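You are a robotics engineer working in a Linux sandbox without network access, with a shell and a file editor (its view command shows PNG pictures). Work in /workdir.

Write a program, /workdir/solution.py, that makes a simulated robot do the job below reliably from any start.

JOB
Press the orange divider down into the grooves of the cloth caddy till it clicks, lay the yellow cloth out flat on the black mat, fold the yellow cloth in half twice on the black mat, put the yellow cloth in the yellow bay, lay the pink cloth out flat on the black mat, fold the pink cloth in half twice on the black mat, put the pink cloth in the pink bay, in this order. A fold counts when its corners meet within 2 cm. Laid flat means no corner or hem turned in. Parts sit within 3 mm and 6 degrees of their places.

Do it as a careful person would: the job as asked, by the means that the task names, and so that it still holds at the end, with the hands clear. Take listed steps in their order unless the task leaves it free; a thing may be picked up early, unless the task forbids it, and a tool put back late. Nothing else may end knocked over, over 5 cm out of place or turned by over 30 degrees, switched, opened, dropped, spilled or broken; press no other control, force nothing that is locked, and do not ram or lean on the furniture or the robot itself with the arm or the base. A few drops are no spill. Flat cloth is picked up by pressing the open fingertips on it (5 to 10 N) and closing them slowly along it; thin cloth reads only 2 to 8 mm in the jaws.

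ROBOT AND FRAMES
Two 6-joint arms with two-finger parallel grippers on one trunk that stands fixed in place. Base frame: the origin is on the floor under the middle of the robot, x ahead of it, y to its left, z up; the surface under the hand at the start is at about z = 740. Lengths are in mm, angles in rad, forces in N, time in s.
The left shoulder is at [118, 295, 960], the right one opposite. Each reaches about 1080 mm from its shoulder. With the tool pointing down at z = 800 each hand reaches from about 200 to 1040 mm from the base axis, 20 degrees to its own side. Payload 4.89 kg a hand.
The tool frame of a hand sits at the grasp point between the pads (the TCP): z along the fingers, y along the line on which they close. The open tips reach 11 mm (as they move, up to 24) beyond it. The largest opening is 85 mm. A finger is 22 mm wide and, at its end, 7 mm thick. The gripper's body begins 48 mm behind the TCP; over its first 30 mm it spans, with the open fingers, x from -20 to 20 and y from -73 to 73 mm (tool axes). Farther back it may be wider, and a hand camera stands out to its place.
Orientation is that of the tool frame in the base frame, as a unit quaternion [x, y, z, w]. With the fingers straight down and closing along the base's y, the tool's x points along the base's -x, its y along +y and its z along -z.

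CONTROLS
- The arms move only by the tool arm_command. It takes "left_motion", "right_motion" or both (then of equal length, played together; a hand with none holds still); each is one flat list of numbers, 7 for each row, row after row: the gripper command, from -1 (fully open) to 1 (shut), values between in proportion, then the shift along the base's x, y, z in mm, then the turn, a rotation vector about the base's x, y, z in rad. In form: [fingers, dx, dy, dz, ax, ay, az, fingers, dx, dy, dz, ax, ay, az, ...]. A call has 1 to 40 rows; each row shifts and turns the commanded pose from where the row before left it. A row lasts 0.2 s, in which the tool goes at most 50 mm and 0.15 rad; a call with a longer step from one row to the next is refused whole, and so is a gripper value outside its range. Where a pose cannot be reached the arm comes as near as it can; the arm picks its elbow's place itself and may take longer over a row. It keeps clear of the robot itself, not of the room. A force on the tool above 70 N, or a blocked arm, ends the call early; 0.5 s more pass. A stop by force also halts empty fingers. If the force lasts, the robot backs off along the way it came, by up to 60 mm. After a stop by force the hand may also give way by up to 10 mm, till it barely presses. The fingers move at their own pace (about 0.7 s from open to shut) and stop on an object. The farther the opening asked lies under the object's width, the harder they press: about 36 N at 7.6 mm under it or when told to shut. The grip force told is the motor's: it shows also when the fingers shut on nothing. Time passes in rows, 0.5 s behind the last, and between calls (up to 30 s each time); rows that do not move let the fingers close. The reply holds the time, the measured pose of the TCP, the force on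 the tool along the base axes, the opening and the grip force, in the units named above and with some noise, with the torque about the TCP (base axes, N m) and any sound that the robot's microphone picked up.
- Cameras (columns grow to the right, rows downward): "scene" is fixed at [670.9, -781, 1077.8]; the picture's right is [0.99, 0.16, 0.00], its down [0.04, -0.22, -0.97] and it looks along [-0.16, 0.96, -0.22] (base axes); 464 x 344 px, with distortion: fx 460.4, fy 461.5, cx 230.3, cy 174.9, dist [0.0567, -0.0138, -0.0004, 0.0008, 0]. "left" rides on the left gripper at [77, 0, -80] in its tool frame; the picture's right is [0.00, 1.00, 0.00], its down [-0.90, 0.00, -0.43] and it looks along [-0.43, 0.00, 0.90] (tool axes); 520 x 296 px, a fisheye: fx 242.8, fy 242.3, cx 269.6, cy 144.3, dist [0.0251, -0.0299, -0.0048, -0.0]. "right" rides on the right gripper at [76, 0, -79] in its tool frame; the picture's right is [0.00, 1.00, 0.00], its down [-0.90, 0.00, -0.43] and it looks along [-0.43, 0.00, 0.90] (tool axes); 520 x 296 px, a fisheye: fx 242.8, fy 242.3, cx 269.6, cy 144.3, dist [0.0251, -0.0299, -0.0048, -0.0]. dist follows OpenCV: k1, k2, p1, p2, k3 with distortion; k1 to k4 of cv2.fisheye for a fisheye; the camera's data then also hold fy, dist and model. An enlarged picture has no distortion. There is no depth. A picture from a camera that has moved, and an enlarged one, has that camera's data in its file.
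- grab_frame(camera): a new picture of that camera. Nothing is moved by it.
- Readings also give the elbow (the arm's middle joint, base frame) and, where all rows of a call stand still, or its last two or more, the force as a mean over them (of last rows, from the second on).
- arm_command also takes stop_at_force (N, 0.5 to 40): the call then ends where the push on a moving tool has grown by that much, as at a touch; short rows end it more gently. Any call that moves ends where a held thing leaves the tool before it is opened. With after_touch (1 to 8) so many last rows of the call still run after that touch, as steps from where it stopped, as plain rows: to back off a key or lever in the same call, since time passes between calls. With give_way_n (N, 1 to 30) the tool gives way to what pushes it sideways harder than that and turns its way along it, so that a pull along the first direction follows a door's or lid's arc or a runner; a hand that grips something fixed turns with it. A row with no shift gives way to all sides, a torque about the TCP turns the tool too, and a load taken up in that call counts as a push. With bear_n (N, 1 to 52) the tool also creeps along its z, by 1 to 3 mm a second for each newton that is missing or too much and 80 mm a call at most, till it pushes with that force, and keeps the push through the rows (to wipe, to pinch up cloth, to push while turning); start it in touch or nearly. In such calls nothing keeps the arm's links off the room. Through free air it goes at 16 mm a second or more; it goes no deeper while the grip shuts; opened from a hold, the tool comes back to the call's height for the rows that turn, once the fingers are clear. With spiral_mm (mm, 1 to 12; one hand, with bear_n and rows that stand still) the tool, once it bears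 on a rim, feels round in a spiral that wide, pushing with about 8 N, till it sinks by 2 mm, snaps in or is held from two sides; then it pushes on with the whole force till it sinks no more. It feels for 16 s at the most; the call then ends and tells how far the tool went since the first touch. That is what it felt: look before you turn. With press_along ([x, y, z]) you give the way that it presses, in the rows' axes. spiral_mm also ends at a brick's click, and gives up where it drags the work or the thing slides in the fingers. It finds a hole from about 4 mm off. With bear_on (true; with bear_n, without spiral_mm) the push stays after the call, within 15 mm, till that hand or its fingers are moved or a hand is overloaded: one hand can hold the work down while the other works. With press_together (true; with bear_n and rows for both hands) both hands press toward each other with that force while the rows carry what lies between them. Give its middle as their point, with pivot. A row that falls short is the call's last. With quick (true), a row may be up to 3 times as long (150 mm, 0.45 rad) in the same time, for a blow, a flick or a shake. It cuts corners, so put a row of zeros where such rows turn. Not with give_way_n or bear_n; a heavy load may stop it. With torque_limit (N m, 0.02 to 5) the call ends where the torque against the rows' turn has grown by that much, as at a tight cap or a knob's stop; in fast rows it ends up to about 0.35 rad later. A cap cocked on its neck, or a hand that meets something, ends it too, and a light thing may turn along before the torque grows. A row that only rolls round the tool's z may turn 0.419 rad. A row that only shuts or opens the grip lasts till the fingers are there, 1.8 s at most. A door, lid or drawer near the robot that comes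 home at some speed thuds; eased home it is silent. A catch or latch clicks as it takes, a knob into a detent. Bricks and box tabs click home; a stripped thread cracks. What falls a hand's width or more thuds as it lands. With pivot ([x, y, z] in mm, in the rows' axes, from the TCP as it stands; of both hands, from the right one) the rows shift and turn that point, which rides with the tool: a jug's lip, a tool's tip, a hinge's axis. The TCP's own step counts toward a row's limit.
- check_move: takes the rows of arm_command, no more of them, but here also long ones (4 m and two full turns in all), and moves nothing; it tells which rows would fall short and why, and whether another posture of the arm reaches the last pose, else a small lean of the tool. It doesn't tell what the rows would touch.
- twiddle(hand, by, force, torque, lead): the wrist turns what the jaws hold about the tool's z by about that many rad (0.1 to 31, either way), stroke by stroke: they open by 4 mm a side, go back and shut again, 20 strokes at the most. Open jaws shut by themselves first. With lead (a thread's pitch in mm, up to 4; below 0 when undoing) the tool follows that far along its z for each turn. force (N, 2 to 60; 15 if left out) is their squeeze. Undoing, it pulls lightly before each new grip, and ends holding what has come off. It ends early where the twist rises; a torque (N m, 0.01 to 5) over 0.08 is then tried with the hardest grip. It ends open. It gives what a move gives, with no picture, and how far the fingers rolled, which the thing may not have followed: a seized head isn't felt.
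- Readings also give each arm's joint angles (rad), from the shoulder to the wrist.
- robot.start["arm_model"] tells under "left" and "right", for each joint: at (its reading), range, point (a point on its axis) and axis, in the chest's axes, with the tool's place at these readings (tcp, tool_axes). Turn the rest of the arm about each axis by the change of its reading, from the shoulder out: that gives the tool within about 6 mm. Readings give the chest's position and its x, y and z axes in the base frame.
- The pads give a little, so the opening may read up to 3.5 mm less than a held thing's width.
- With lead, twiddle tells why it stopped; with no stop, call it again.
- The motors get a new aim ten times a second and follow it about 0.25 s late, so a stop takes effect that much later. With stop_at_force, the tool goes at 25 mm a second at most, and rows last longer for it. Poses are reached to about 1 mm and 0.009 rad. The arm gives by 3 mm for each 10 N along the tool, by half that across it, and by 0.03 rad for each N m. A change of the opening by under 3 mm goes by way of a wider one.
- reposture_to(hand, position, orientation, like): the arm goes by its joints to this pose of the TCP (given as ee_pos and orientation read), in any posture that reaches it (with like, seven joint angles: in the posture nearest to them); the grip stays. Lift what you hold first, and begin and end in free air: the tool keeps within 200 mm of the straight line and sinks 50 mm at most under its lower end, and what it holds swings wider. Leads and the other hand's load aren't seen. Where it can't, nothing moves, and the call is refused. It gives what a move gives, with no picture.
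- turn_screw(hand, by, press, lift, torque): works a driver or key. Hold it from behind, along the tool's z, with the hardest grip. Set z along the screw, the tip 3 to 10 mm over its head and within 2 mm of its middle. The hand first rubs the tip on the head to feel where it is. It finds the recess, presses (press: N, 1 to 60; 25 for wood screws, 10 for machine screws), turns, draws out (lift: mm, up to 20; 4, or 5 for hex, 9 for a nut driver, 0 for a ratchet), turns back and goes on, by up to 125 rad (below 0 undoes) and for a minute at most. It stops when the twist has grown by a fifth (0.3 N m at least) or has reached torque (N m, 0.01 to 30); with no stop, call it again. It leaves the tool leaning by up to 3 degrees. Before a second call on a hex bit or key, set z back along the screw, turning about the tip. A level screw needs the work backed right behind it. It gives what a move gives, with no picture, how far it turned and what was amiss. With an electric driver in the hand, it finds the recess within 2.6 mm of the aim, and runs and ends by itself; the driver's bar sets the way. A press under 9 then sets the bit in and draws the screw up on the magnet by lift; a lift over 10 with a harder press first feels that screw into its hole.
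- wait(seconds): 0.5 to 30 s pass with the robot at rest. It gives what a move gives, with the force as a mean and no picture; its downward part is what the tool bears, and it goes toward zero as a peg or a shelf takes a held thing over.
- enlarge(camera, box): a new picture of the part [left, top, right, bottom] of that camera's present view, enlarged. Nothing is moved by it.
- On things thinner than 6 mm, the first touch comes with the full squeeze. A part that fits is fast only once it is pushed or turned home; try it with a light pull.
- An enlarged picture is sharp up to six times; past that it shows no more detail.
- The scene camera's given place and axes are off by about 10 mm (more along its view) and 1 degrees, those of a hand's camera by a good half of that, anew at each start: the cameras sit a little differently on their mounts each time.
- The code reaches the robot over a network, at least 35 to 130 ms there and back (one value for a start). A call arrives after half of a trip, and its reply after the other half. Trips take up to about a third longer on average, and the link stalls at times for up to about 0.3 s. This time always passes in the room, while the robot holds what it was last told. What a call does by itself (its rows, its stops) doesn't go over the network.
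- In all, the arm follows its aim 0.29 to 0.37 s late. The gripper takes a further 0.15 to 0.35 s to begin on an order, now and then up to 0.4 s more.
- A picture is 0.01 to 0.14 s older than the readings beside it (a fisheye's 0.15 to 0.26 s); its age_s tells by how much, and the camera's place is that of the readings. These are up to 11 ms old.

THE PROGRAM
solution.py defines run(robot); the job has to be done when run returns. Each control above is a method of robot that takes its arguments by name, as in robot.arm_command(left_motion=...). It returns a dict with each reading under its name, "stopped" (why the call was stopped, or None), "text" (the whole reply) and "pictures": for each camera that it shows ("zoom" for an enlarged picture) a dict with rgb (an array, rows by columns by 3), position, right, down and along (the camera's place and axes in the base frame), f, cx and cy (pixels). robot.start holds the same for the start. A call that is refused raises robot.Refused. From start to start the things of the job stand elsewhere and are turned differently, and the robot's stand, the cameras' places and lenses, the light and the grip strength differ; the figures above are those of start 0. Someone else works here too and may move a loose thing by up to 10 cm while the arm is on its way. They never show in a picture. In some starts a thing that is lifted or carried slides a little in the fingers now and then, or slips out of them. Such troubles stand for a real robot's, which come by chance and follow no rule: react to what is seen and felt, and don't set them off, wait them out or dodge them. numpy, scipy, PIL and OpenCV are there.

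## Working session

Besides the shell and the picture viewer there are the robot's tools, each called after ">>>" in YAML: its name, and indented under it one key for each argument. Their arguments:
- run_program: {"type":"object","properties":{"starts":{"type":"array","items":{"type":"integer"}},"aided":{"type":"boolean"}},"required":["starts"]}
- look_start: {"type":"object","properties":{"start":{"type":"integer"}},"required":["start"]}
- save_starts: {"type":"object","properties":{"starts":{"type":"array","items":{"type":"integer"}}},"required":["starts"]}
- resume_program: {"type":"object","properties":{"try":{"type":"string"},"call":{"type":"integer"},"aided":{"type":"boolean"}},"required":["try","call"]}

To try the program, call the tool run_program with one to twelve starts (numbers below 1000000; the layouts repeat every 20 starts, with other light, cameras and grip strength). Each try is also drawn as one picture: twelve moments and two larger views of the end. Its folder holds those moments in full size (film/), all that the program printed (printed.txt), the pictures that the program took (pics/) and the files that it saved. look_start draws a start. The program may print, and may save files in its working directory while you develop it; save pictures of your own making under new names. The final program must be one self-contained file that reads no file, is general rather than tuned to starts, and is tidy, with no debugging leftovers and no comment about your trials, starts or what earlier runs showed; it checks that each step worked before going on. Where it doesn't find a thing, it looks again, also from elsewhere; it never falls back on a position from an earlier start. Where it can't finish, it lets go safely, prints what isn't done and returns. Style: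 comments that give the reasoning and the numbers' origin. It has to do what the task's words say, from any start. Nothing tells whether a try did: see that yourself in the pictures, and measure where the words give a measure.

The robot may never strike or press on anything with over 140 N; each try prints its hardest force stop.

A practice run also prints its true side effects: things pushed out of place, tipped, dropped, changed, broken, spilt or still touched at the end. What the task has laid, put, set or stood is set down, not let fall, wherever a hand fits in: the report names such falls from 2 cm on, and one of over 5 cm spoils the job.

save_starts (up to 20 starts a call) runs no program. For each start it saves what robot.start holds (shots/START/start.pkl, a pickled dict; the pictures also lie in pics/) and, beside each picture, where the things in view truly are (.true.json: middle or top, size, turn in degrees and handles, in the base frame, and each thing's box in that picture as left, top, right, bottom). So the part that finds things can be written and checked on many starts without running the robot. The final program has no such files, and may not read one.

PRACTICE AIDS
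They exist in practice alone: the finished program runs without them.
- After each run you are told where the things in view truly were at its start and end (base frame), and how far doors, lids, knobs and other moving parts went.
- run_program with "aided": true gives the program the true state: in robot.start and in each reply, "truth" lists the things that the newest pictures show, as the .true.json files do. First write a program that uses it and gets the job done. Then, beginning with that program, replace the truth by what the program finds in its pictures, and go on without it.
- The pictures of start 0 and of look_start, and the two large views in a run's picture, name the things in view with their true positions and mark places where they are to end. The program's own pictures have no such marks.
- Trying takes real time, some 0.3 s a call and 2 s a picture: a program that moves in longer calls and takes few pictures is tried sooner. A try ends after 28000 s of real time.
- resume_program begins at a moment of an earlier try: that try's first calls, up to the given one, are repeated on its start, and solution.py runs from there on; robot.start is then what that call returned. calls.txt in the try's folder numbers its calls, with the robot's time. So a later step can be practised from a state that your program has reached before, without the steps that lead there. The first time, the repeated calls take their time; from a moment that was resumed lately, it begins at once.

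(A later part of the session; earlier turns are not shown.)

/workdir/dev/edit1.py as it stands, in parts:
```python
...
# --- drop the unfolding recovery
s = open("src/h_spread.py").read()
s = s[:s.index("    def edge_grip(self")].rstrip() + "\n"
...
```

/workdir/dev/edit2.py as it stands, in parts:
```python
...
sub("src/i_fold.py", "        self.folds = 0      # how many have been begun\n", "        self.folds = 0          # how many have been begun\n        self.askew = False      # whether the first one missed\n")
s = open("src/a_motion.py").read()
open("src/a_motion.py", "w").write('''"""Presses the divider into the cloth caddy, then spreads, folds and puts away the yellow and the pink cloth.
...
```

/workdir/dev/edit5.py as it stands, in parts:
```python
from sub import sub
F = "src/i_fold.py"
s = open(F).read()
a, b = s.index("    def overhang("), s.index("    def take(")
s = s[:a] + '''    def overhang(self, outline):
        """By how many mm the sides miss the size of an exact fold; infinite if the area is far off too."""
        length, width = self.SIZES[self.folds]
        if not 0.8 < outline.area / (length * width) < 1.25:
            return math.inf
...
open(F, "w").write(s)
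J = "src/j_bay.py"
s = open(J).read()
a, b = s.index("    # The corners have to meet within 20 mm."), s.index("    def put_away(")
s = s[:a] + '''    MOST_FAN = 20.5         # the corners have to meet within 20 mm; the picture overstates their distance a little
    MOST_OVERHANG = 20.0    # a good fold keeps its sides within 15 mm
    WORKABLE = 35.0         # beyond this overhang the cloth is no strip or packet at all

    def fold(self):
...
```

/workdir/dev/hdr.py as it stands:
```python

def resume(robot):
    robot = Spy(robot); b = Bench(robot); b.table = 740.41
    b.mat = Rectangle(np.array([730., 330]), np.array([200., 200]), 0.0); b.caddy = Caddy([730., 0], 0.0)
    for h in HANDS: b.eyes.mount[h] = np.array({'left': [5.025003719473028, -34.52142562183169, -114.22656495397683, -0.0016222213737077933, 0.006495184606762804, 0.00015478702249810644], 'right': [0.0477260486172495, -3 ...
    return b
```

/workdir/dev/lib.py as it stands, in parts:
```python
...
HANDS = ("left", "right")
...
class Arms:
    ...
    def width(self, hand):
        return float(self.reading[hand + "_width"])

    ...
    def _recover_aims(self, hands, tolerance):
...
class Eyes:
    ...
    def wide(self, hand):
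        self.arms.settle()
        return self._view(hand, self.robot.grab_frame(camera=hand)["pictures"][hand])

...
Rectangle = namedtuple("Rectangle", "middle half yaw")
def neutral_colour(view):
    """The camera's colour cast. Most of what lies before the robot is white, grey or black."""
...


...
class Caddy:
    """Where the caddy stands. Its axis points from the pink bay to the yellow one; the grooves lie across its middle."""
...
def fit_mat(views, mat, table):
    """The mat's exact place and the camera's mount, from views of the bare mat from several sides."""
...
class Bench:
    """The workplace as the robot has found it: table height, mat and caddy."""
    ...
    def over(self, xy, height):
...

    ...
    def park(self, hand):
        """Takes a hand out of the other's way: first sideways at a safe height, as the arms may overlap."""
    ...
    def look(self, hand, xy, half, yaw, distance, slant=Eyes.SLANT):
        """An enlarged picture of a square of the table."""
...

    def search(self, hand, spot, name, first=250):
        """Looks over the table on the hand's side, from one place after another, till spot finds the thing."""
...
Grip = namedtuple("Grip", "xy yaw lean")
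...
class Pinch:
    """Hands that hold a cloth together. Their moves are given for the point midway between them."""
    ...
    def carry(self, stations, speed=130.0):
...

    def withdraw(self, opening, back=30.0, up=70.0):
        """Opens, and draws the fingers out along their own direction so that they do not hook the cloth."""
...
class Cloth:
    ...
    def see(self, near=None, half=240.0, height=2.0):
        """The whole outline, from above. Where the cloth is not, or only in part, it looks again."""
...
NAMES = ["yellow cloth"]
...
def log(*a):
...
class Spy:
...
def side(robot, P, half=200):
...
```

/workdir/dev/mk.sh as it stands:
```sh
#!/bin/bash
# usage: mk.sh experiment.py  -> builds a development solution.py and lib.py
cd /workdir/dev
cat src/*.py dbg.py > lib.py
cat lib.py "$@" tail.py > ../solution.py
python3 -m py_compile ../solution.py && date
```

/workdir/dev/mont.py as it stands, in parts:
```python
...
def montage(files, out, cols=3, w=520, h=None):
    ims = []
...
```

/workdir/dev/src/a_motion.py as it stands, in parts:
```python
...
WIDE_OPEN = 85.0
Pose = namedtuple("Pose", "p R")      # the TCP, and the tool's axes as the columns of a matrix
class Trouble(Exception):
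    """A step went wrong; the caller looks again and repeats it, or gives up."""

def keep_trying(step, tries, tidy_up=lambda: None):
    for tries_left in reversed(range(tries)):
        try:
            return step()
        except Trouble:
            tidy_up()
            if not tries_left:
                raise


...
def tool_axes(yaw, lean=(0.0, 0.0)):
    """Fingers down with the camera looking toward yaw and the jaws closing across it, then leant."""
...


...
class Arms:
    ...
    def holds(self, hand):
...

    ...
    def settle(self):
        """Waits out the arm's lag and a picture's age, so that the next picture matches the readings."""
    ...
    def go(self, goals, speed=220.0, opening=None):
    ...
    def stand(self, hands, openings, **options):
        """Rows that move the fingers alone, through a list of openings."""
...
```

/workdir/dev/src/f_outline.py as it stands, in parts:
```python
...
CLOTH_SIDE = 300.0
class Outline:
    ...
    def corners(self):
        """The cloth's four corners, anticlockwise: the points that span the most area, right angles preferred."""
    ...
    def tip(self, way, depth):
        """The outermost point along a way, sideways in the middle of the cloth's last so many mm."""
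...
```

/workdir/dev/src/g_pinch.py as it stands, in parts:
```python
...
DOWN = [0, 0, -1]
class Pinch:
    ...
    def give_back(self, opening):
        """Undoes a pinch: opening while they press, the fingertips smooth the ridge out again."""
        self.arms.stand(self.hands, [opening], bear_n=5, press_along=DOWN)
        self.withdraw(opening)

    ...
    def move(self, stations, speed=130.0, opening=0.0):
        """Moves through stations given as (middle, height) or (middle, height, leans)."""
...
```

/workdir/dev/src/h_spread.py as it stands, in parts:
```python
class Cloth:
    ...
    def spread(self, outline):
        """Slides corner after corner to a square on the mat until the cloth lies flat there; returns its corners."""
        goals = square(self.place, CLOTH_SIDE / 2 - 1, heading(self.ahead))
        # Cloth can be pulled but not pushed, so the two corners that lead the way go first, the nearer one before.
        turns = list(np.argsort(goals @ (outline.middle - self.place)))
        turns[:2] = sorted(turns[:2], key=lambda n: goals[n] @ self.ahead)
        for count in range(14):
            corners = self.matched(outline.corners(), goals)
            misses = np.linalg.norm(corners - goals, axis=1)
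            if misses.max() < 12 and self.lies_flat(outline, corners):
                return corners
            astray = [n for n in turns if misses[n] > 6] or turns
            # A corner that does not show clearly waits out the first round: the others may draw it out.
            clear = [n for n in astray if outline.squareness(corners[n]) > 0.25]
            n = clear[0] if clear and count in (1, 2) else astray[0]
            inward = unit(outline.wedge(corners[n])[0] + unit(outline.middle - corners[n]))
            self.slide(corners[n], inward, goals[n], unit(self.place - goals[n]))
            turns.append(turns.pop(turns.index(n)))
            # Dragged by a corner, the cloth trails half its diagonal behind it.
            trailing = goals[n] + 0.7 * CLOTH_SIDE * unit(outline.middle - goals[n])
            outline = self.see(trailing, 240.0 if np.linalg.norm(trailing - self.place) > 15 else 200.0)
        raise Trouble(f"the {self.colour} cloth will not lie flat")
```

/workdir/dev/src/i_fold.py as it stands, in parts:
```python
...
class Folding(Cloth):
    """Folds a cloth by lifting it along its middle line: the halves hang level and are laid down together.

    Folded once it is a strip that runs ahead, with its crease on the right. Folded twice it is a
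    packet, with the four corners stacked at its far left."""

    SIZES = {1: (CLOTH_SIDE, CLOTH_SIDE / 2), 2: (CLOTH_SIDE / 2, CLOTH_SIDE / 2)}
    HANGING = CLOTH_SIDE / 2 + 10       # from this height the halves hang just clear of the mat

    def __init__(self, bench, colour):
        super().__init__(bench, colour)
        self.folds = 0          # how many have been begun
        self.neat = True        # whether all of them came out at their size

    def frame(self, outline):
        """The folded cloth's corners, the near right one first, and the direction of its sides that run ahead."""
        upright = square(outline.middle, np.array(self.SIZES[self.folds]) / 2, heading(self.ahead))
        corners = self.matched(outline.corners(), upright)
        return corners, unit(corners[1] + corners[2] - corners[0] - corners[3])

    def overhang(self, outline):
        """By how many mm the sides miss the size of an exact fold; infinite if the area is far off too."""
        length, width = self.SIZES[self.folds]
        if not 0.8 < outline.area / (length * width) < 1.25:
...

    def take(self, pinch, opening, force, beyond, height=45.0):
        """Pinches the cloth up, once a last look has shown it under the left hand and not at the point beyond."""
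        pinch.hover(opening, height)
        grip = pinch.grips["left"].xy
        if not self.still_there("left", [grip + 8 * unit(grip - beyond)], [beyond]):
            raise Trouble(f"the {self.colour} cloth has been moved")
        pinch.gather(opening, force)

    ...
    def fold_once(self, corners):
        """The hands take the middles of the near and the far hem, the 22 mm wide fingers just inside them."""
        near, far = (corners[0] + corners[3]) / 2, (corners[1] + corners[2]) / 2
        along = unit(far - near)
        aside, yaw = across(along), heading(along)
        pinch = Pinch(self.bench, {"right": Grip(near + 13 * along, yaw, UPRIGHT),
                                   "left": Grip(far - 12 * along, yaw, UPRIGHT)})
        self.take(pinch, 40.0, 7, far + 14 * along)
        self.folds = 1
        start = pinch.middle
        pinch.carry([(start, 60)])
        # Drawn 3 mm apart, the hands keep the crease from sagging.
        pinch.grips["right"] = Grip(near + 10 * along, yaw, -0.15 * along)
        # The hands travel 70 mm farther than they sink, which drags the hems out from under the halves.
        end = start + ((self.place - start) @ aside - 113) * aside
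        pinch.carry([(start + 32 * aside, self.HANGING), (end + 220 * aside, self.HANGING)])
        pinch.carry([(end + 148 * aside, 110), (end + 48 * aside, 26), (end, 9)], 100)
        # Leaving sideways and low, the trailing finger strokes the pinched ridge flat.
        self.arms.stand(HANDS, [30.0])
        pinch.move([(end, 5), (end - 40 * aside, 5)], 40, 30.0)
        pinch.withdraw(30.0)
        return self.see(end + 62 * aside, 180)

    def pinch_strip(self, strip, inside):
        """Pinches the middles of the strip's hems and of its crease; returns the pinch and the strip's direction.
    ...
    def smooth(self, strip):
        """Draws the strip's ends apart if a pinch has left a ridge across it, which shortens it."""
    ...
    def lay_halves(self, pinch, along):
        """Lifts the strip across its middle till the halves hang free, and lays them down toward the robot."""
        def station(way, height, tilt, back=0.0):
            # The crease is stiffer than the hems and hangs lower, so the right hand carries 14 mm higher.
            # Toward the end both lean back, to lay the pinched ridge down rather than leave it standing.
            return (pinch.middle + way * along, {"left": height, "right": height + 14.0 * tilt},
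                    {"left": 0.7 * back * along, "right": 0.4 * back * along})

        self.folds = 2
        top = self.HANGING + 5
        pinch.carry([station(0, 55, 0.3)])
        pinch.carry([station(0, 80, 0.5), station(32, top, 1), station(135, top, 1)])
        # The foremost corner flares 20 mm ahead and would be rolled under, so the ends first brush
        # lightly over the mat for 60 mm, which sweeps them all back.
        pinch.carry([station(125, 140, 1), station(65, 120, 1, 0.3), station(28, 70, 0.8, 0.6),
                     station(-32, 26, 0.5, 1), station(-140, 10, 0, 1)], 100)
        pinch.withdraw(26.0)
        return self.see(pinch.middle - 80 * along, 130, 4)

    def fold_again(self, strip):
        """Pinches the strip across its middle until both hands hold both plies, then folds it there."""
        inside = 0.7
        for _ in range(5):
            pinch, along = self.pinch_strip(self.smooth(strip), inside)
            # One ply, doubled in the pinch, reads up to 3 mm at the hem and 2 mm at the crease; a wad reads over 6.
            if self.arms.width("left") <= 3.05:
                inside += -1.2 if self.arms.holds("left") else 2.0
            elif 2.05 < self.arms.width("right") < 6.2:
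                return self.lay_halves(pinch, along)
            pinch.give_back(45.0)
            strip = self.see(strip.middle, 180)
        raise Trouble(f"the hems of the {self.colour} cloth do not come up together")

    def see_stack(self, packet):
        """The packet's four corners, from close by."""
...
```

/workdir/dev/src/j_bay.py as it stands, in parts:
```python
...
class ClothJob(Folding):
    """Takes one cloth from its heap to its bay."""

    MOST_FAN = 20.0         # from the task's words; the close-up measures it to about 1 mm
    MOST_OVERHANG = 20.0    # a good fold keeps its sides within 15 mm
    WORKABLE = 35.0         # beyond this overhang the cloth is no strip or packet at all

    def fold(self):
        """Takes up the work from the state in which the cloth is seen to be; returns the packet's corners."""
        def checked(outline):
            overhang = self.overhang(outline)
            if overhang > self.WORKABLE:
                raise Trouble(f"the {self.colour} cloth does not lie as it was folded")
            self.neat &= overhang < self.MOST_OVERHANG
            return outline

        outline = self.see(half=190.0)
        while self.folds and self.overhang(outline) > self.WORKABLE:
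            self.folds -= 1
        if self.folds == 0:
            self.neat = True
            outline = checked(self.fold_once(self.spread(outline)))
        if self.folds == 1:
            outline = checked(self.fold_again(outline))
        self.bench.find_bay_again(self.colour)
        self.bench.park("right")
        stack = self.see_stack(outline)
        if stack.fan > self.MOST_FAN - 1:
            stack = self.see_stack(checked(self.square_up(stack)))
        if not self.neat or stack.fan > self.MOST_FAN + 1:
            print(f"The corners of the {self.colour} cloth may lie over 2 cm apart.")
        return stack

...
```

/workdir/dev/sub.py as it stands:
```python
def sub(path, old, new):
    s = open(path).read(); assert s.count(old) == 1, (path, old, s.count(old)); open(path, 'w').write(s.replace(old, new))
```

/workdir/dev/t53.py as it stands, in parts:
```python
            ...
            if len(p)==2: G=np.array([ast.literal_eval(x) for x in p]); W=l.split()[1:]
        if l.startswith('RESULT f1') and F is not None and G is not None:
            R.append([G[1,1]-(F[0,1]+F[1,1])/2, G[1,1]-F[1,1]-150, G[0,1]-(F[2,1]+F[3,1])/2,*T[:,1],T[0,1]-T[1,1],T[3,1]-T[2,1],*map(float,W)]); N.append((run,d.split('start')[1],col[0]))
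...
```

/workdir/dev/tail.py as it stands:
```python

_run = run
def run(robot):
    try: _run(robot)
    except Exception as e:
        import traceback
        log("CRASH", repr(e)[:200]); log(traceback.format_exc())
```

View /workdir/dev/m.png

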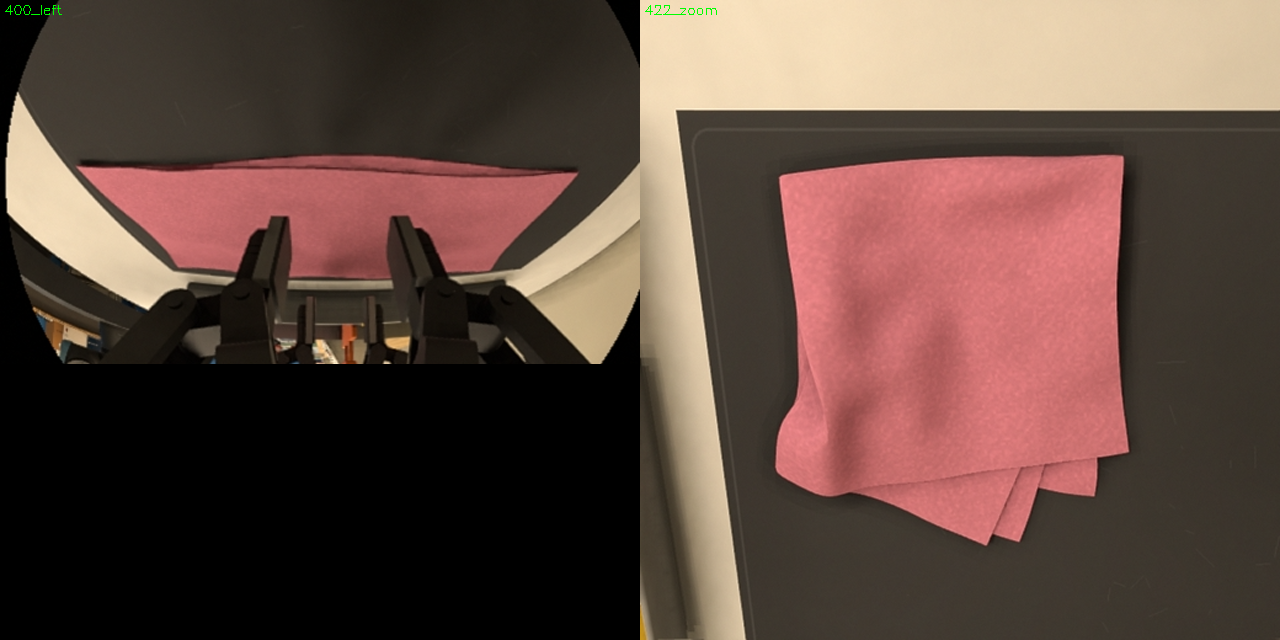

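```bash
cd /workdir/dev; cat rs.py | head -30; cat > r1.py <<'E'
def run(robot):
    NAMES[:] = ["pink cloth"]
    robot = Spy(robot); b = Bench(robot); arms = b.arms
    b.mat = Rectangle(np.array([730., 330]), np.array([200., 200]), 0.0); b.caddy = Caddy([731, 0], 0.0)
    for h in HANDS: arms.opening[h] = 0.0
    log("W", arms.width("left"), arms.width("right"), arms.tip("left"), arms.tip("right"))
    along, aside = np.array([1., 0]), np.array([0., 1])
    pinch = Pinch(b, {"left": Grip(arms.tip("left")[:2] + 140 * along, -math.pi / 2, -0.5 * aside), "right": Grip(arms.tip("right")[:2] + 140 * along, math.pi / 2, 0.1 * aside)})
    def station(way, height, tilt, back=0.0):
        return (pinch.middle + way * along, {"left": height, "right": height + 14.0 * tilt}, {"left": 0.7 * back * along, "right": 0.4 * back * along})
    def shots():
        b.eyes.wide("left"); b.eyes.wide("right"); side(robot, [arms.tip("right")[0] + 50, 200, 800], 190)
    shots()
    for _ in range(2):
        pinch.carry([station(-110, 60, 0.5, 0.6), station(-20, 165, 1), station(135, 165, 1)]); shots()
        pinch.carry([station(125, 140, 1), station(65, 120, 1, 0.3), station(28, 70, 0.8, 0.6), station(-32, 26, 0.5, 1), station(-140, 10, 0, 1)], 100); shots()
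    pinch.withdraw(26.0)
    c = ClothJob(b, "pink"); c.see(pinch.middle - 80 * along, 130, 4)
E
./mk.sh r1.py
```

```text
import sys,re,glob,pickle,numpy as np
# rs.py run_folder pattern occurrence -> header for resume
d='/workdir/runs/'+sys.argv[1]; L=open(d+'/log.txt').read().split('\n')
i=[i for i,l in enumerate(L) if re.match(sys.argv[2],l)][int(sys.argv[3])]
n=[int(m.group(1)) for l in L[:i] for m in [re.match(r'    #(\d+)',l)] if m][-1]
M={h:pickle.load(open(sorted(glob.glob(d+f'/v/*_{h[0]}.pkl'))[-1],'rb'))[1].tolist() for h in ('left','right')}
import cv2
from lib import load_view, neutral_colour
N={h:neutral_colour(load_view(sorted(glob.glob(d+f'/v/*_{h[0]}.pkl'))[0])).tolist() for h in ('left','right')}
t=[float(l.split()[1]) for l in L if l.startswith('table')][0]
open('/workdir/dev/hdr.py','w').write(f'''
def resume(robot):
    robot = Spy(robot); b = Bench(robot); b.table = {t}
    b.mat = Rectangle(np.array([730., 330]), np.array([200., 200]), 0.0); b.caddy = Caddy([730., 0], 0.0)
    for h in HANDS: b.eyes.mount[h] = np.array({M}[h]); b.neutral[h] = np.array({N}[h])
    return b
''')
print('call',n)
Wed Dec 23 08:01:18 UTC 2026
```

>>> resume_program:
  try: "050_start556"
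  call: 368
  aided: true

```text
start 556: the program ran to its end; ended at 568 s after 36 calls; force stops 0; side effects: none; picture: runs/051_start556/film.png
truly, at the start (base frame, mm): handled divider middle [670.0, -160.0, 788.0], turned -8.0 degrees; yellow cloth middle [630.0, 671.0, 755.0], its own corners [[554.0, 775.0, 747.0], [554.0, 568.0, 744.0], [705.0, 582.0, 741.0], [712.0, 776.0, 741.0]], 36% lying open; black mat top [730.0, 330.0, 740.0], turned 90.0 degrees; yellow bay top [828.0, 0.0, 744.0], turned 90.0 degrees; pink cloth middle [831.0, 671.0, 754.0], its own corners [[723.0, 769.0, 743.0], [744.0, 578.0, 741.0], [887.0, 573.0, 741.0], [900.0, 764.0, 741.0]], 37% lying open; pink bay top [632.0, 0.0, 744.0], turned 90.0 degrees; cloth caddy middle [730.0, 0.0, 760.0], turned -90.0 degrees; divider stand middle [670.0, -160.0, 751.0], turned -8.0 degrees
truly, at the end (base frame, mm): handled divider middle [731.0, 0.0, 789.0], turned 90.0 degrees; yellow cloth middle [819.0, -12.0, 749.0], its own corners [[750.0, -84.0, 745.0], [743.0, -70.0, 745.0], [744.0, -73.0, 747.0], [750.0, -83.0, 748.0]], 27% lying open; black mat top [730.0, 330.0, 740.0], turned 90.0 degrees; yellow bay top [829.0, 1.0, 744.0], turned 90.0 degrees; pink cloth middle [633.0, 240.0, 747.0], its own corners [[681.0, 322.0, 741.0], [737.0, 263.0, 742.0], [733.0, 242.0, 744.0], [682.0, 336.0, 743.0]], 28% lying open; pink bay top [633.0, 0.0, 744.0], turned 90.0 degrees; silicone spacer middle [380.0, -305.0, 749.0], turned -90.0 degrees; silicone spacer middle [392.0, -355.0, 749.0], turned -90.0 degrees; carriage plate middle [540.0, -370.0, 762.0], turned -90.0 degrees; silicone spacer middle [380.0, -405.0, 749.0], turned -90.0 degrees; divider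 stand middle [670.0, -160.0, 751.0], turned -8.0 degrees; silicone spacer middle [392.0, -455.0, 749.0], turned -90.0 degrees; cloth caddy middle [731.0, 0.0, 760.0], turned -90.0 degrees; belt clamp middle [380.0, -530.0, 749.0], turned -96.0 degrees
```

```bash
cd /workdir/runs/051_start556; grep -E "^W|CRASH|TROUBLE" log.txt; grep TRUE log.txt | cut -c1-110 | uniq; grep " L n=" log.txt | sed -E 's/F=\[[^]]*\]//g' | cut -c1-170 | head -5; python3 ../../dev/mont.py 3 430 v/00[3-9]*.png v/01[0-7]*.png
```

```text
W 1.50 3.20 [564.3, 316.3, 758.2] [569.3, 186.2, 754.0]
      TRUE pink cloth [[704, 319, 741], [729, 281, 743], [730, 263, 744], [680, 334, 743]] top 779 open 0.28 {
      TRUE pink cloth [[704, 319, 741], [729, 280, 743], [730, 263, 744], [680, 334, 743]] top 779 open 0.28 {
      TRUE pink cloth [[823, 292, 770], [859, 251, 752], [868, 227, 760], [850, 312, 795]] top 942 open 0.09 {
      TRUE pink cloth [[825, 293, 770], [860, 251, 753], [869, 227, 760], [851, 312, 795]] top 942 open 0.09 {
      TRUE pink cloth [[825, 293, 770], [859, 251, 752], [869, 227, 760], [851, 312, 795]] top 942 open 0.09 {
      TRUE pink cloth [[678, 324, 741], [734, 267, 742], [731, 246, 743], [678, 339, 744]] top 777 open 0.27 {
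      TRUE pink cloth [[831, 292, 771], [861, 249, 752], [863, 226, 759], [851, 313, 793]] top 942 open 0.10 {
      TRUE pink cloth [[833, 292, 771], [862, 249, 752], [864, 226, 759], [852, 313, 793]] top 942 open 0.10 {
      TRUE pink cloth [[834, 293, 771], [862, 249, 752], [864, 226, 759], [854, 313, 793]] top 942 open 0.10 {
      TRUE pink cloth [[681, 322, 741], [736, 263, 742], [732, 242, 744], [681, 336, 743]] top 774 open 0.28 {
      TRUE pink cloth [[681, 322, 741], [737, 263, 742], [733, 242, 744], [682, 336, 743]] top 774 open 0.28 {
    #7 [535s real 1032] L n=15 p=[837.5, 328.2, 933.7]  w=1.5 g=36.5 R n=15 p=[833.7, 178.7, 947.2]  w=3.2 g=35.7  
    #12 [541s real 1069] L n=21 p=[547.9, 328.1, 773.8]  w=1.5 g=35.8 R n=21 p=[561.0, 184.5, 776.2]  w=3.2 g=35.7  
    #17 [546s real 1095] L n=15 p=[839.3, 329.1, 931.3]  w=1.5 g=35.8 R n=15 p=[838.4, 179.9, 947.4]  w=3.2 g=35.7  
    #22 [552s real 1124] L n=21 p=[550.3, 326.9, 773.4]  w=1.5 g=35.7 R n=21 p=[561.3, 183.8, 775.5]  w=3.2 g=35.8  
    #27 [554s real 1134] L n=1 p=[550.1, 326.7, 773.7]  w=25.5 g=0.0 R n=1 p=[561.3, 183.9, 775.7]  w=26.6 g=0.1  
```

View /workdir/dev/m.png

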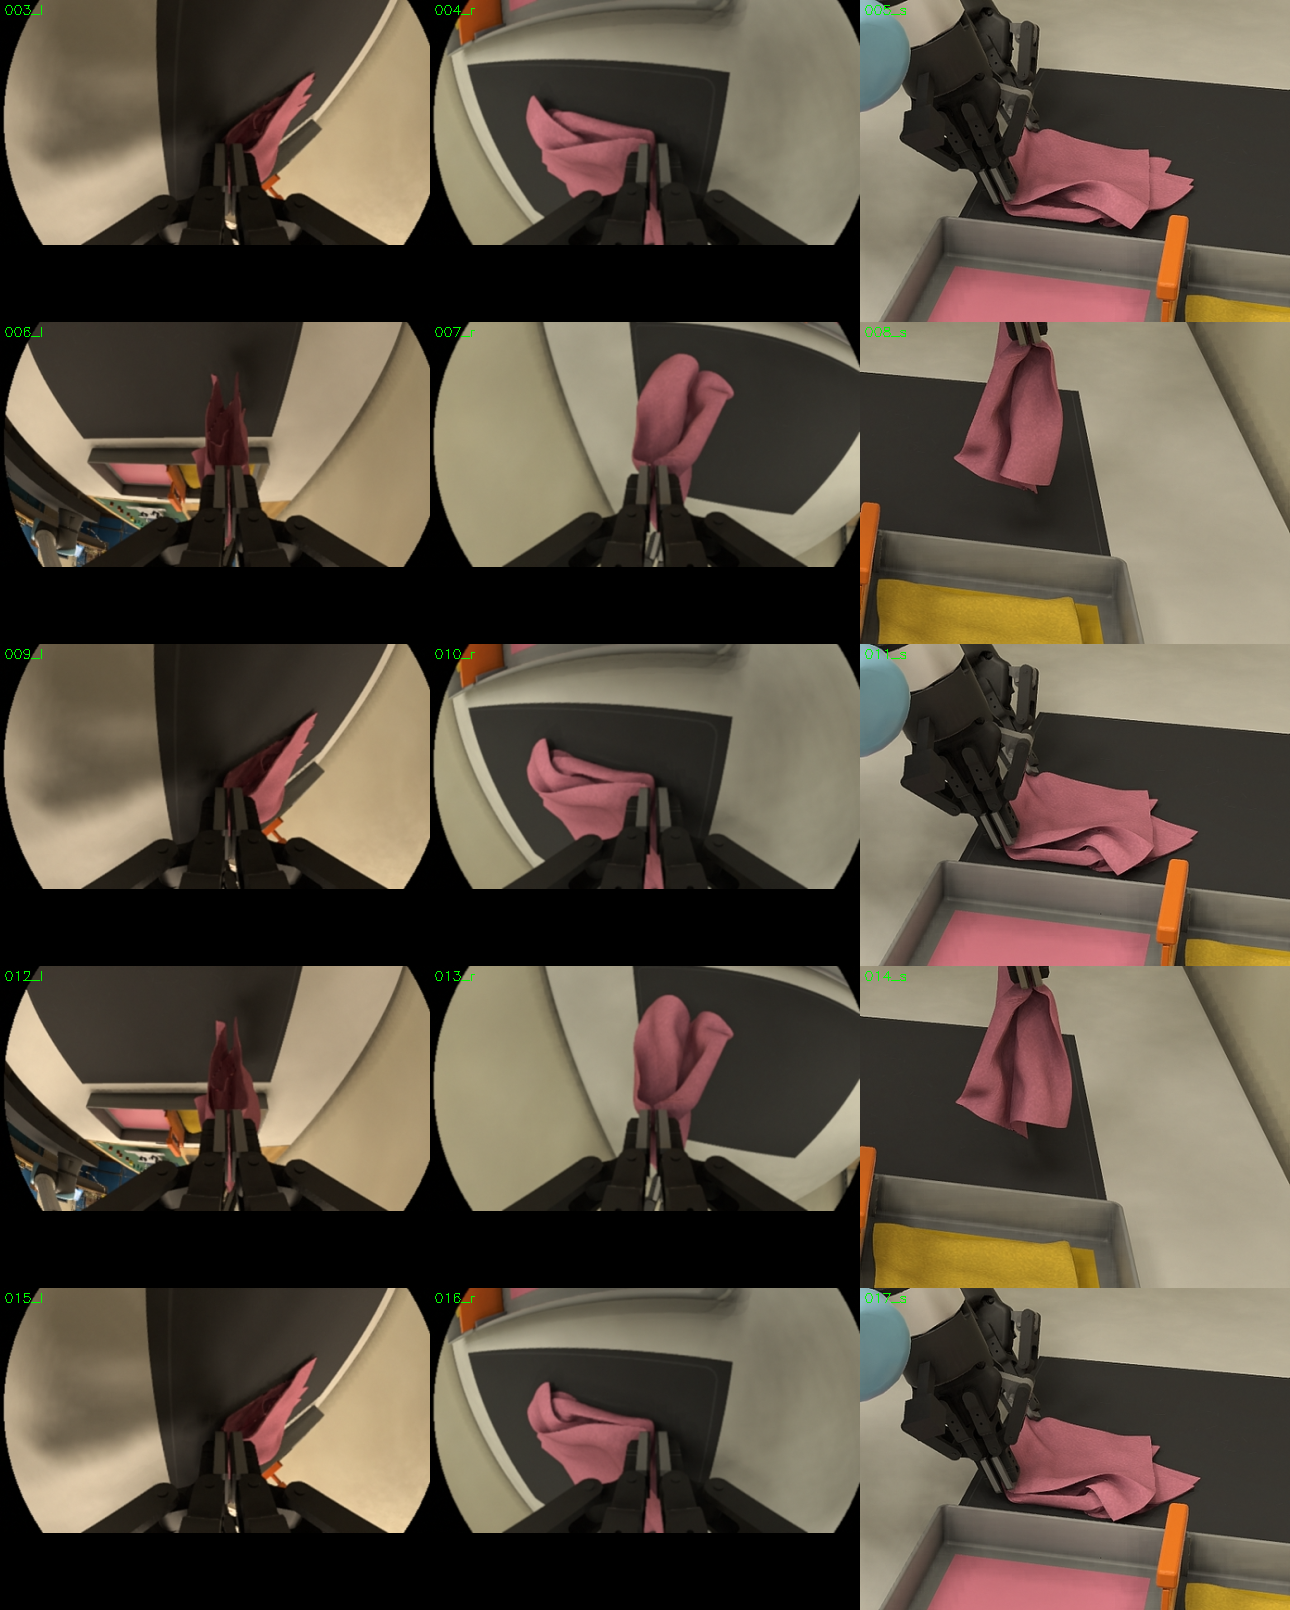

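```bash
cd /workdir/dev; cat > t54.py <<'E'
import glob,re,sys
R=[]
for run in sys.argv[1:]:
  for d in sorted(glob.glob(f'/workdir/runs/{run}_*')):
    try: L=open(d+'/log.txt').read().split('\n')
    except: continue
    for i,l in enumerate(L):
        if l.startswith('RESULT f2'):
            j=max(k for k in range(i) if L[k].startswith('PINCH'))
            if len(L[j].split())<3: continue
            W=[re.findall(r' w=([\d.\-]+)',m) for m in L[j:i] if ' L n=' in m and ' R n=' in m][:3]
            S=re.search(r' S(\d+)',l)
            R.append((float(W[2][0]),run,d.split('start')[1],L[j].split()[1],[float(w[0]) for w in W],L[j].split()[2],[float(w[1]) for w in W],S[1] if S else ''))
R.sort()
print(len(R))
for r in R[:22]: print(*r[1:])
print(sorted(r[4][0] for r in R)[:20]); print(sorted(r[6][2] for r in R)[:20])
E
python3 t54.py 036 037 038 039 040 041 042 043 044 045 047 048 049
```

```text
140
036 270 1.9 [1.9, 1.9, 1.9] 5.5 [2.2, 2.2, 2.2] 21
039 309 1.9 [1.9, 1.9, 1.9] 3.8 [3.8, 3.8, 3.8] 76
039 300 2.1 [2.1, 2.1, 2.1] 4.4 [3.0, 2.9, 2.9] 83
039 302 4.1 [2.2, 2.2, 2.2] 3.7 [3.4, 3.4, 3.4] 24
041 322 3.6 [2.2, 2.2, 2.2] 7.0 [2.8, 2.8, 2.8] 189
038 287 2.4 [2.4, 2.4, 2.4] 4.4 [4.4, 4.4, 4.4] 89
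039 304 4.3 [2.4, 2.4, 2.4] 2.8 [2.1, 2.1, 2.1] 23
039 306 3.2 [3.2, 3.2, 2.5] 3.4 [3.4, 3.4, 3.4] 22
036 260 3.3 [3.3, 3.3, 2.6] 3.1 [3.1, 3.1, 3.1] 12
039 301 3.3 [2.6, 2.6, 2.6] 5.4 [2.0, 2.0, 2.0] 73
036 265 5.3 [4.5, 4.5, 2.7] 4.8 [4.9, 4.9, 4.9] 14
036 270 3.1 [3.1, 3.1, 2.7] 3.1 [3.1, 3.1, 3.1] 12
038 283 3.3 [3.3, 3.3, 2.7] 3.9 [3.9, 3.8, 3.8] 18
041 327 3.5 [3.0, 3.0, 2.7] 4.6 [4.6, 4.6, 4.6] 15
048 502 3.2 [3.2, 3.2, 2.7] 4.4 [4.4, 4.4, 4.4] 12
038 290 2.8 [2.8, 2.8, 2.8] 4.4 [3.0, 3.0, 3.0] 74
038 281 3.2 [3.2, 3.2, 2.9] 3.0 [3.0, 3.0, 3.0] 14
038 286 4.1 [3.8, 3.8, 2.9] 3.9 [3.9, 3.9, 3.9] 11
039 303 3.5 [3.5, 3.5, 2.9] 2.9 [2.9, 2.9, 2.9] 33
039 303 3.6 [2.9, 2.9, 2.9] 4.4 [4.0, 4.0, 4.0] 14
039 310 3.1 [2.9, 2.9, 2.9] 4.1 [3.5, 3.5, 3.5] 20
036 263 3.8 [3.1, 3.1, 3.0] 2.2 [2.2, 2.2, 2.2] 12
[1.9, 1.9, 2.1, 2.2, 2.2, 2.4, 2.4, 2.6, 2.8, 2.9, 2.9, 3.0, 3.1, 3.1, 3.2, 3.2, 3.2, 3.2, 3.2, 3.2]
[1.9, 2.0, 2.1, 2.1, 2.1, 2.2, 2.2, 2.4, 2.5, 2.6, 2.7, 2.7, 2.7, 2.7, 2.8, 2.8, 2.8, 2.9, 2.9, 2.9]
```

```bash
cd /workdir/dev; cp good_050.py ../solution.py; cat > t55.py <<'E'
import glob,re,sys,cv2,numpy as np
from mont import montage
R=[]
for run in sys.argv[1:]:
  for d in sorted(glob.glob(f'/workdir/runs/{run}_*')):
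    try: L=open(d+'/log.txt').read().split('\n')
    except: continue
    for i,l in enumerate(L):
        if l.startswith('RESULT f1'):
            js=[k for k in range(i,len(L)) if L[k].startswith('PINCH')]
            if not js: continue
            j=js[0]; v=[m.split()[1] for m in L[i:j] if 'view v/' in m]
            if len(v)!=2: continue
            R.append((float(L[j].split()[1]),d+'/'+v[0]+'.png',d.split('start')[1]))
R.sort(); ims=[]
for w,p,s in R:
    im=cv2.imread(p); h=im.shape[0]; im=im[int(h*.48):int(h*.72), int(h*.15):int(h*.85)]
    im=cv2.resize(im,(210,72),interpolation=cv2.INTER_AREA); cv2.putText(im,f'{w} {s}',(2,11),0,0.4,(0,255,0),1); ims.append(im)
montage(ims,'m.png',6,210); print(len(R))
E
python3 t55.py 047 048 049
```

```text
68
```

View /workdir/dev/m.png

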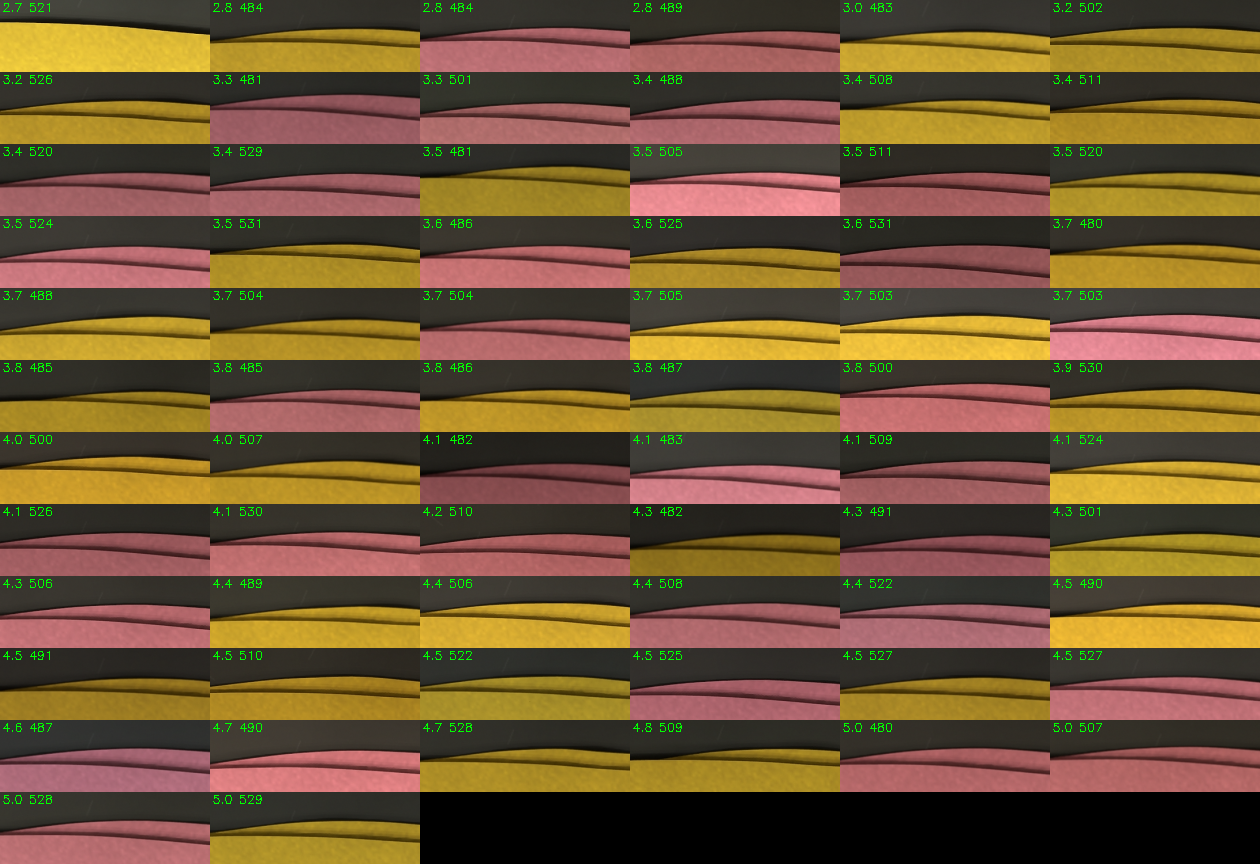

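```bash
cd /workdir/dev; cat > r2.py <<'E'
def run(robot):
    NAMES[:] = ["pink cloth"]
    robot = Spy(robot); b = Bench(robot); arms = b.arms
    for h in HANDS: arms.opening[h] = 0.0
    log("W", 0, arms.width("left"), arms.width("right"), arms.tip("left"), arms.tip("right"))
    along, aside = np.array([1., 0]), np.array([0., 1])
    arms._recover_aims(HANDS, 0.0)
    pinch = Pinch(b, {"left": Grip(arms.tip("left")[:2], -math.pi / 2 + 0.024, -0.5 * aside), "right": Grip(arms.tip("right")[:2], math.pi / 2, 0.1 * aside)})
    for h in (8, 16, 25, 35, 55, 80, 120, 165):
        pinch.carry([(pinch.middle, {"left": h, "right": h * 1.08})]); b.eyes.wide("left")
        log("W", h, arms.width("left"), arms.width("right"))
E
./mk.sh r2.py
```

```text
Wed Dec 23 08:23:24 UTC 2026
```

>>> resume_program:
  try: "050_start556"
  call: 364
  aided: true

```text
start 556: the program ran to its end; ended at 538 s after 26 calls; force stops 0; side effects: wipe pink is still touched; picture: runs/052_start556/film.png
truly, at the start (base frame, mm): handled divider middle [670.0, -160.0, 788.0], turned -8.0 degrees; yellow cloth middle [630.0, 671.0, 755.0], its own corners [[554.0, 775.0, 747.0], [554.0, 568.0, 744.0], [705.0, 582.0, 741.0], [712.0, 776.0, 741.0]], 36% lying open; black mat top [730.0, 330.0, 740.0], turned 90.0 degrees; yellow bay top [828.0, 0.0, 744.0], turned 90.0 degrees; pink cloth middle [831.0, 671.0, 754.0], its own corners [[723.0, 769.0, 743.0], [744.0, 578.0, 741.0], [887.0, 573.0, 741.0], [900.0, 764.0, 741.0]], 37% lying open; pink bay top [632.0, 0.0, 744.0], turned 90.0 degrees; cloth caddy middle [730.0, 0.0, 760.0], turned -90.0 degrees; divider stand middle [670.0, -160.0, 751.0], turned -8.0 degrees
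truly, at the end (base frame, mm): handled divider middle [731.0, 0.0, 789.0], turned 90.0 degrees; yellow cloth middle [819.0, -12.0, 749.0], its own corners [[750.0, -84.0, 745.0], [743.0, -70.0, 745.0], [744.0, -73.0, 747.0], [750.0, -83.0, 748.0]], 27% lying open; black mat top [730.0, 330.0, 740.0], turned 90.0 degrees; yellow bay top [829.0, 1.0, 744.0], turned 90.0 degrees; pink cloth middle [707.0, 247.0, 853.0], its own corners [[688.0, 315.0, 773.0], [694.0, 304.0, 764.0], [717.0, 296.0, 769.0], [719.0, 327.0, 800.0]], 8% lying open; pink bay top [633.0, 0.0, 744.0], turned 90.0 degrees; cloth caddy middle [731.0, 0.0, 760.0], turned -90.0 degrees; divider stand middle [670.0, -160.0, 751.0], turned -8.0 degrees
```

```bash
cd /workdir/runs/052_start556; grep -E "^W|CRASH|TROUBLE" log.txt; grep TRUE log.txt | cut -c1-110 | uniq; python3 ../../dev/mont.py 3 430 v/001*.png v/00[3-9]*.png v/010*.png
```

```text
W 0 3.60 3.60 [705.6, 317.1, 745.7] [709.7, 187.7, 742.2]
W 8 1.70 3.60
W 16 1.70 3.60
W 25 1.70 3.60
W 35 1.70 3.60
W 55 1.70 3.60
W 80 1.70 3.60
W 120 1.70 3.60
W 165 1.70 3.60
      TRUE pink cloth [[560, 315, 743], [564, 312, 741], [836, 324, 741], [826, 330, 743]] top 763 open 0.47 {
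      TRUE pink cloth [[560, 315, 743], [564, 312, 741], [832, 327, 741], [821, 333, 743]] top 765 open 0.47 {
      TRUE pink cloth [[562, 316, 743], [565, 311, 741], [831, 327, 741], [820, 333, 743]] top 776 open 0.46 {
      TRUE pink cloth [[565, 316, 743], [567, 312, 741], [827, 325, 741], [817, 332, 743]] top 785 open 0.45 {
      TRUE pink cloth [[571, 316, 743], [573, 311, 741], [824, 324, 741], [814, 331, 743]] top 795 open 0.43 {
      TRUE pink cloth [[584, 315, 743], [586, 310, 741], [807, 323, 741], [799, 330, 742]] top 817 open 0.38 {
      TRUE pink cloth [[606, 314, 743], [608, 310, 741], [775, 322, 741], [768, 330, 742]] top 844 open 0.30 {
      TRUE pink cloth [[662, 318, 742], [665, 310, 741], [728, 307, 741], [725, 325, 753]] top 885 open 0.13 {
      TRUE pink cloth [[688, 315, 773], [695, 304, 764], [717, 296, 769], [720, 327, 800]] top 935 open 0.08 {
```

View /workdir/dev/m.png

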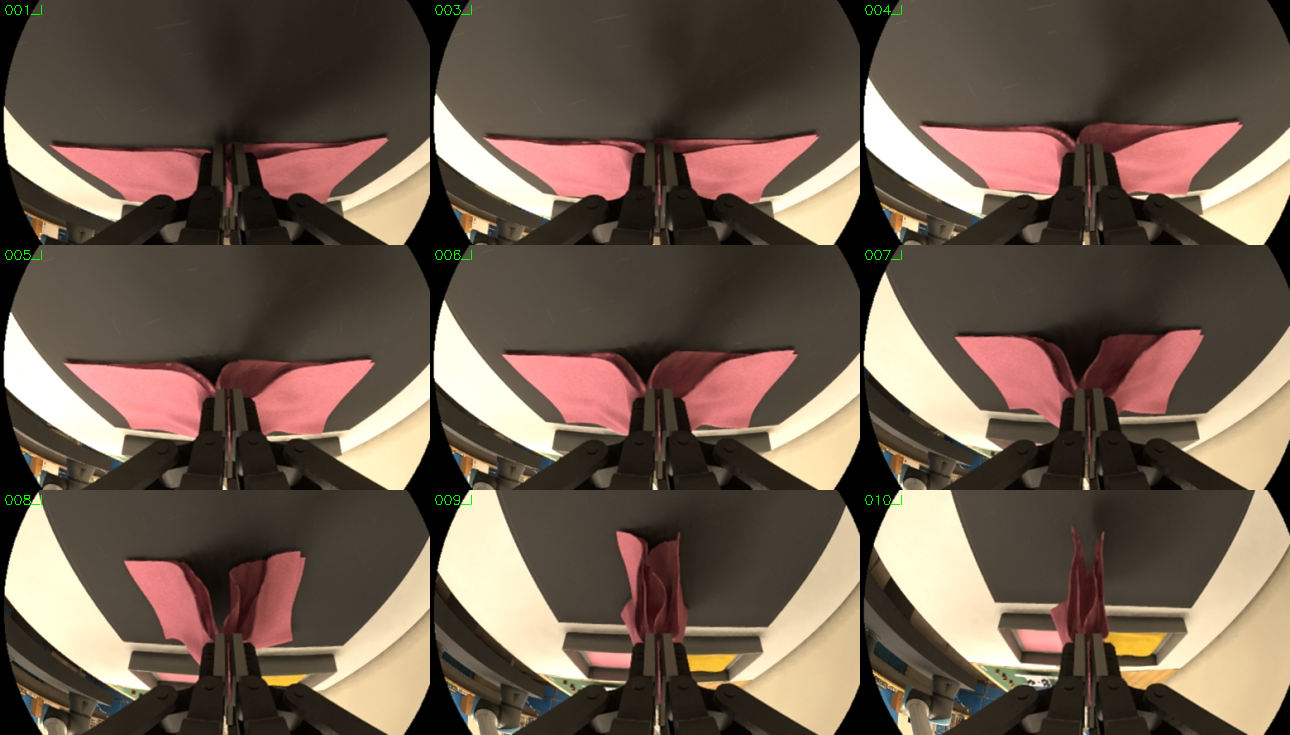

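```bash
cd /workdir/dev; cat > t56.py <<'E'
import glob,re,sys,collections
C=collections.Counter(); A=[]
for run in sys.argv[1:]:
  for d in sorted(glob.glob(f'/workdir/runs/{run}_*')):
    L=open(d+'/log.txt').read().split('\n'); on=False
    for l in L:
        if l.startswith('VARIANT'): on=True; a=[]
        m=re.search(r'TRUE \w+ cloth (.*) top .* open ([\d.]+)',l)
        if on and m and (not a or a[-1][0]!=m[1]): a.append((m[1],float(m[2])))
        if l.startswith('RESULT flat') and on: on=False; C[len(a)-1]+=1; A.append([x[1] for x in a])
print(sorted(C.items())); print([min(a[min(k,len(a)-1)] for a in A) for k in range(8)])
E
python3 t56.py 047 048 049
python3 - <<'E'
from sub import sub
sub('src/a_motion.py','''def keep_trying(step, tries, tidy_up=lambda: None):
    for tries_left in reversed(range(tries)):
        try:
            return step()
        except Trouble:
            tidy_up()
            if not tries_left:
                raise
''','''class Impasse(Trouble):
    """A step went wrong in a way that repeating it cannot mend."""


def keep_trying(step, tries, tidy_up=lambda: None):
    for tries_left in reversed(range(tries)):
        try:
            return step()
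        except Trouble as trouble:
            tidy_up()
            if not tries_left or isinstance(trouble, Impasse):
                raise
''')
sub('src/g_pinch.py','''        self.arms.stand(self.hands, [opening], bear_n=5, press_along=DOWN)
''','''        self.move([(self.middle, 3)])
        self.arms.stand(self.hands, [0.0] * 7, bear_n=6, press_along=DOWN)
        self.arms.stand(self.hands, [opening], bear_n=5, press_along=DOWN)
''')
sub('src/h_spread.py','for count in range(14):','for count in range(20):')
sub('src/h_spread.py','''                return corners
            astray''','''                return corners
            # Sliding opens pleats within one round of the corners, but it never opens a fold.
            if count >= 8 and outline.area < 0.7 * CLOTH_SIDE ** 2:
                break
            astray''')
sub('src/h_spread.py','raise Trouble(f"the {self.colour} cloth will not lie flat")','raise Impasse(f"the {self.colour} cloth will not lie flat")')
sub('src/i_fold.py','''hang just clear of the mat

''','''hang just clear of the mat
    MOST_OVERHANG = 20.0                # a good fold keeps its sides within 15 mm
    WORKABLE = 35.0                     # beyond this overhang the cloth is no strip or packet at all

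''')
sub('src/i_fold.py','# how many have been begun','# how many have been laid down')
sub('src/i_fold.py','''    def take(self, pinch,''','''    def checked(self, outline):
        overhang = self.overhang(outline)
        if overhang > self.WORKABLE:
            raise Impasse(f"the {self.colour} cloth does not lie as it should when folded")
        self.neat &= overhang < self.MOST_OVERHANG
        return outline

    def take(self, pinch,''')
sub('src/i_fold.py','''        self.folds = 1
        start =''','''        start =''')
sub('src/i_fold.py','''        pinch.carry([(end + 148''','''        self.folds = 1
        pinch.carry([(end + 148''')
sub('src/i_fold.py','''        self.folds = 2
        top =''','''        top =''')
sub('src/i_fold.py','''        # The foremost corner flares''','''        self.folds = 2
        # The foremost corner flares''')
sub('src/i_fold.py','''            pinch, along = self.pinch_strip(self.smooth(strip), inside)
''','''            pinch, along = self.pinch_strip(self.checked(self.smooth(strip)), inside)
            crease = self.arms.width("right")
            # The mat's friction can hold the leaning tips apart, so the hems are gauged just off it.
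            pinch.move([(pinch.middle, 8)])
            self.arms.settle()
''')
sub('src/i_fold.py','elif 2.05 < self.arms.width("right") < 6.2:','elif 2.05 < crease < 6.2 and self.arms.holds("right"):')
sub('src/i_fold.py','raise Trouble(f"the hems','raise Impasse(f"the hems')
s=open('src/j_bay.py').read()
a=s.index('    MOST_OVERHANG = 20.0'); b=s.index('        self.bench.find_bay_again')
s=s[:a]+'''
    def fold(self):
        """Takes up the work where it was left off; returns the packet's corners."""
        outline = self.see(half=190.0)
        if self.folds == 0:
            outline = self.checked(self.fold_once(self.spread(outline)))
        if self.folds == 1:
            outline = self.fold_again(outline)
        self.checked(outline)
'''+s[b:]
s=s.replace('self.see_stack(checked(','self.see_stack(self.checked(')
open('src/j_bay.py','w').write(s)
E
cat > r3.py <<'E'
def run(robot):
    NAMES[:] = ["pink cloth"]
    robot = Spy(robot); b = Bench(robot); arms = b.arms
    b.mat = Rectangle(np.array([730., 330]), np.array([200., 200]), 0.0); b.caddy = Caddy([731, 0], 0.0)
    for h in HANDS: arms.opening[h] = 0.0
    along, aside = np.array([1., 0]), np.array([0., 1])
    arms._recover_aims(HANDS, 0.0)
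    pinch = Pinch(b, {"left": Grip(arms.tip("left")[:2], -math.pi / 2 + 0.024, -0.5 * aside), "right": Grip(arms.tip("right")[:2], math.pi / 2, 0.1 * aside)})
    pinch.move([(pinch.middle, 8)]); arms.settle(); log("W", arms.width("left"), arms.width("right"))
    pinch.give_back(45.0)
    b.park("right")
    arms.go({"left": Pose(b.over([540, 250], 440), tool_axes(0))}, opening=WIDE_OPEN); b.neutral["left"] = neutral_colour(b.eyes.wide("left"))
    views = [b.look("left", b.mat.middle, 240, yaw, 520) for yaw in (1.5, 0.0, -1.5)] + [b.look("left", np.array([570., 490]), 110, yaw, 260, 0.5) for yaw in (-1.5, 0.0)]
    b.mat, b.eyes.mount["left"] = fit_mat(views, b.mat, b.table)
    c = ClothJob(b, "pink"); c.folds = 1
    c.see_stack(c.fold_again(c.see(np.array([700., 240]), 190)))
E
./mk.sh r3.py
```

```text
[(3, 23), (4, 36), (5, 9)]
[0.36, 0.92, 0.9, 0.87, 1.0, 1.0, 1.0, 1.0]
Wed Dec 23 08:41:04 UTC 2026
```

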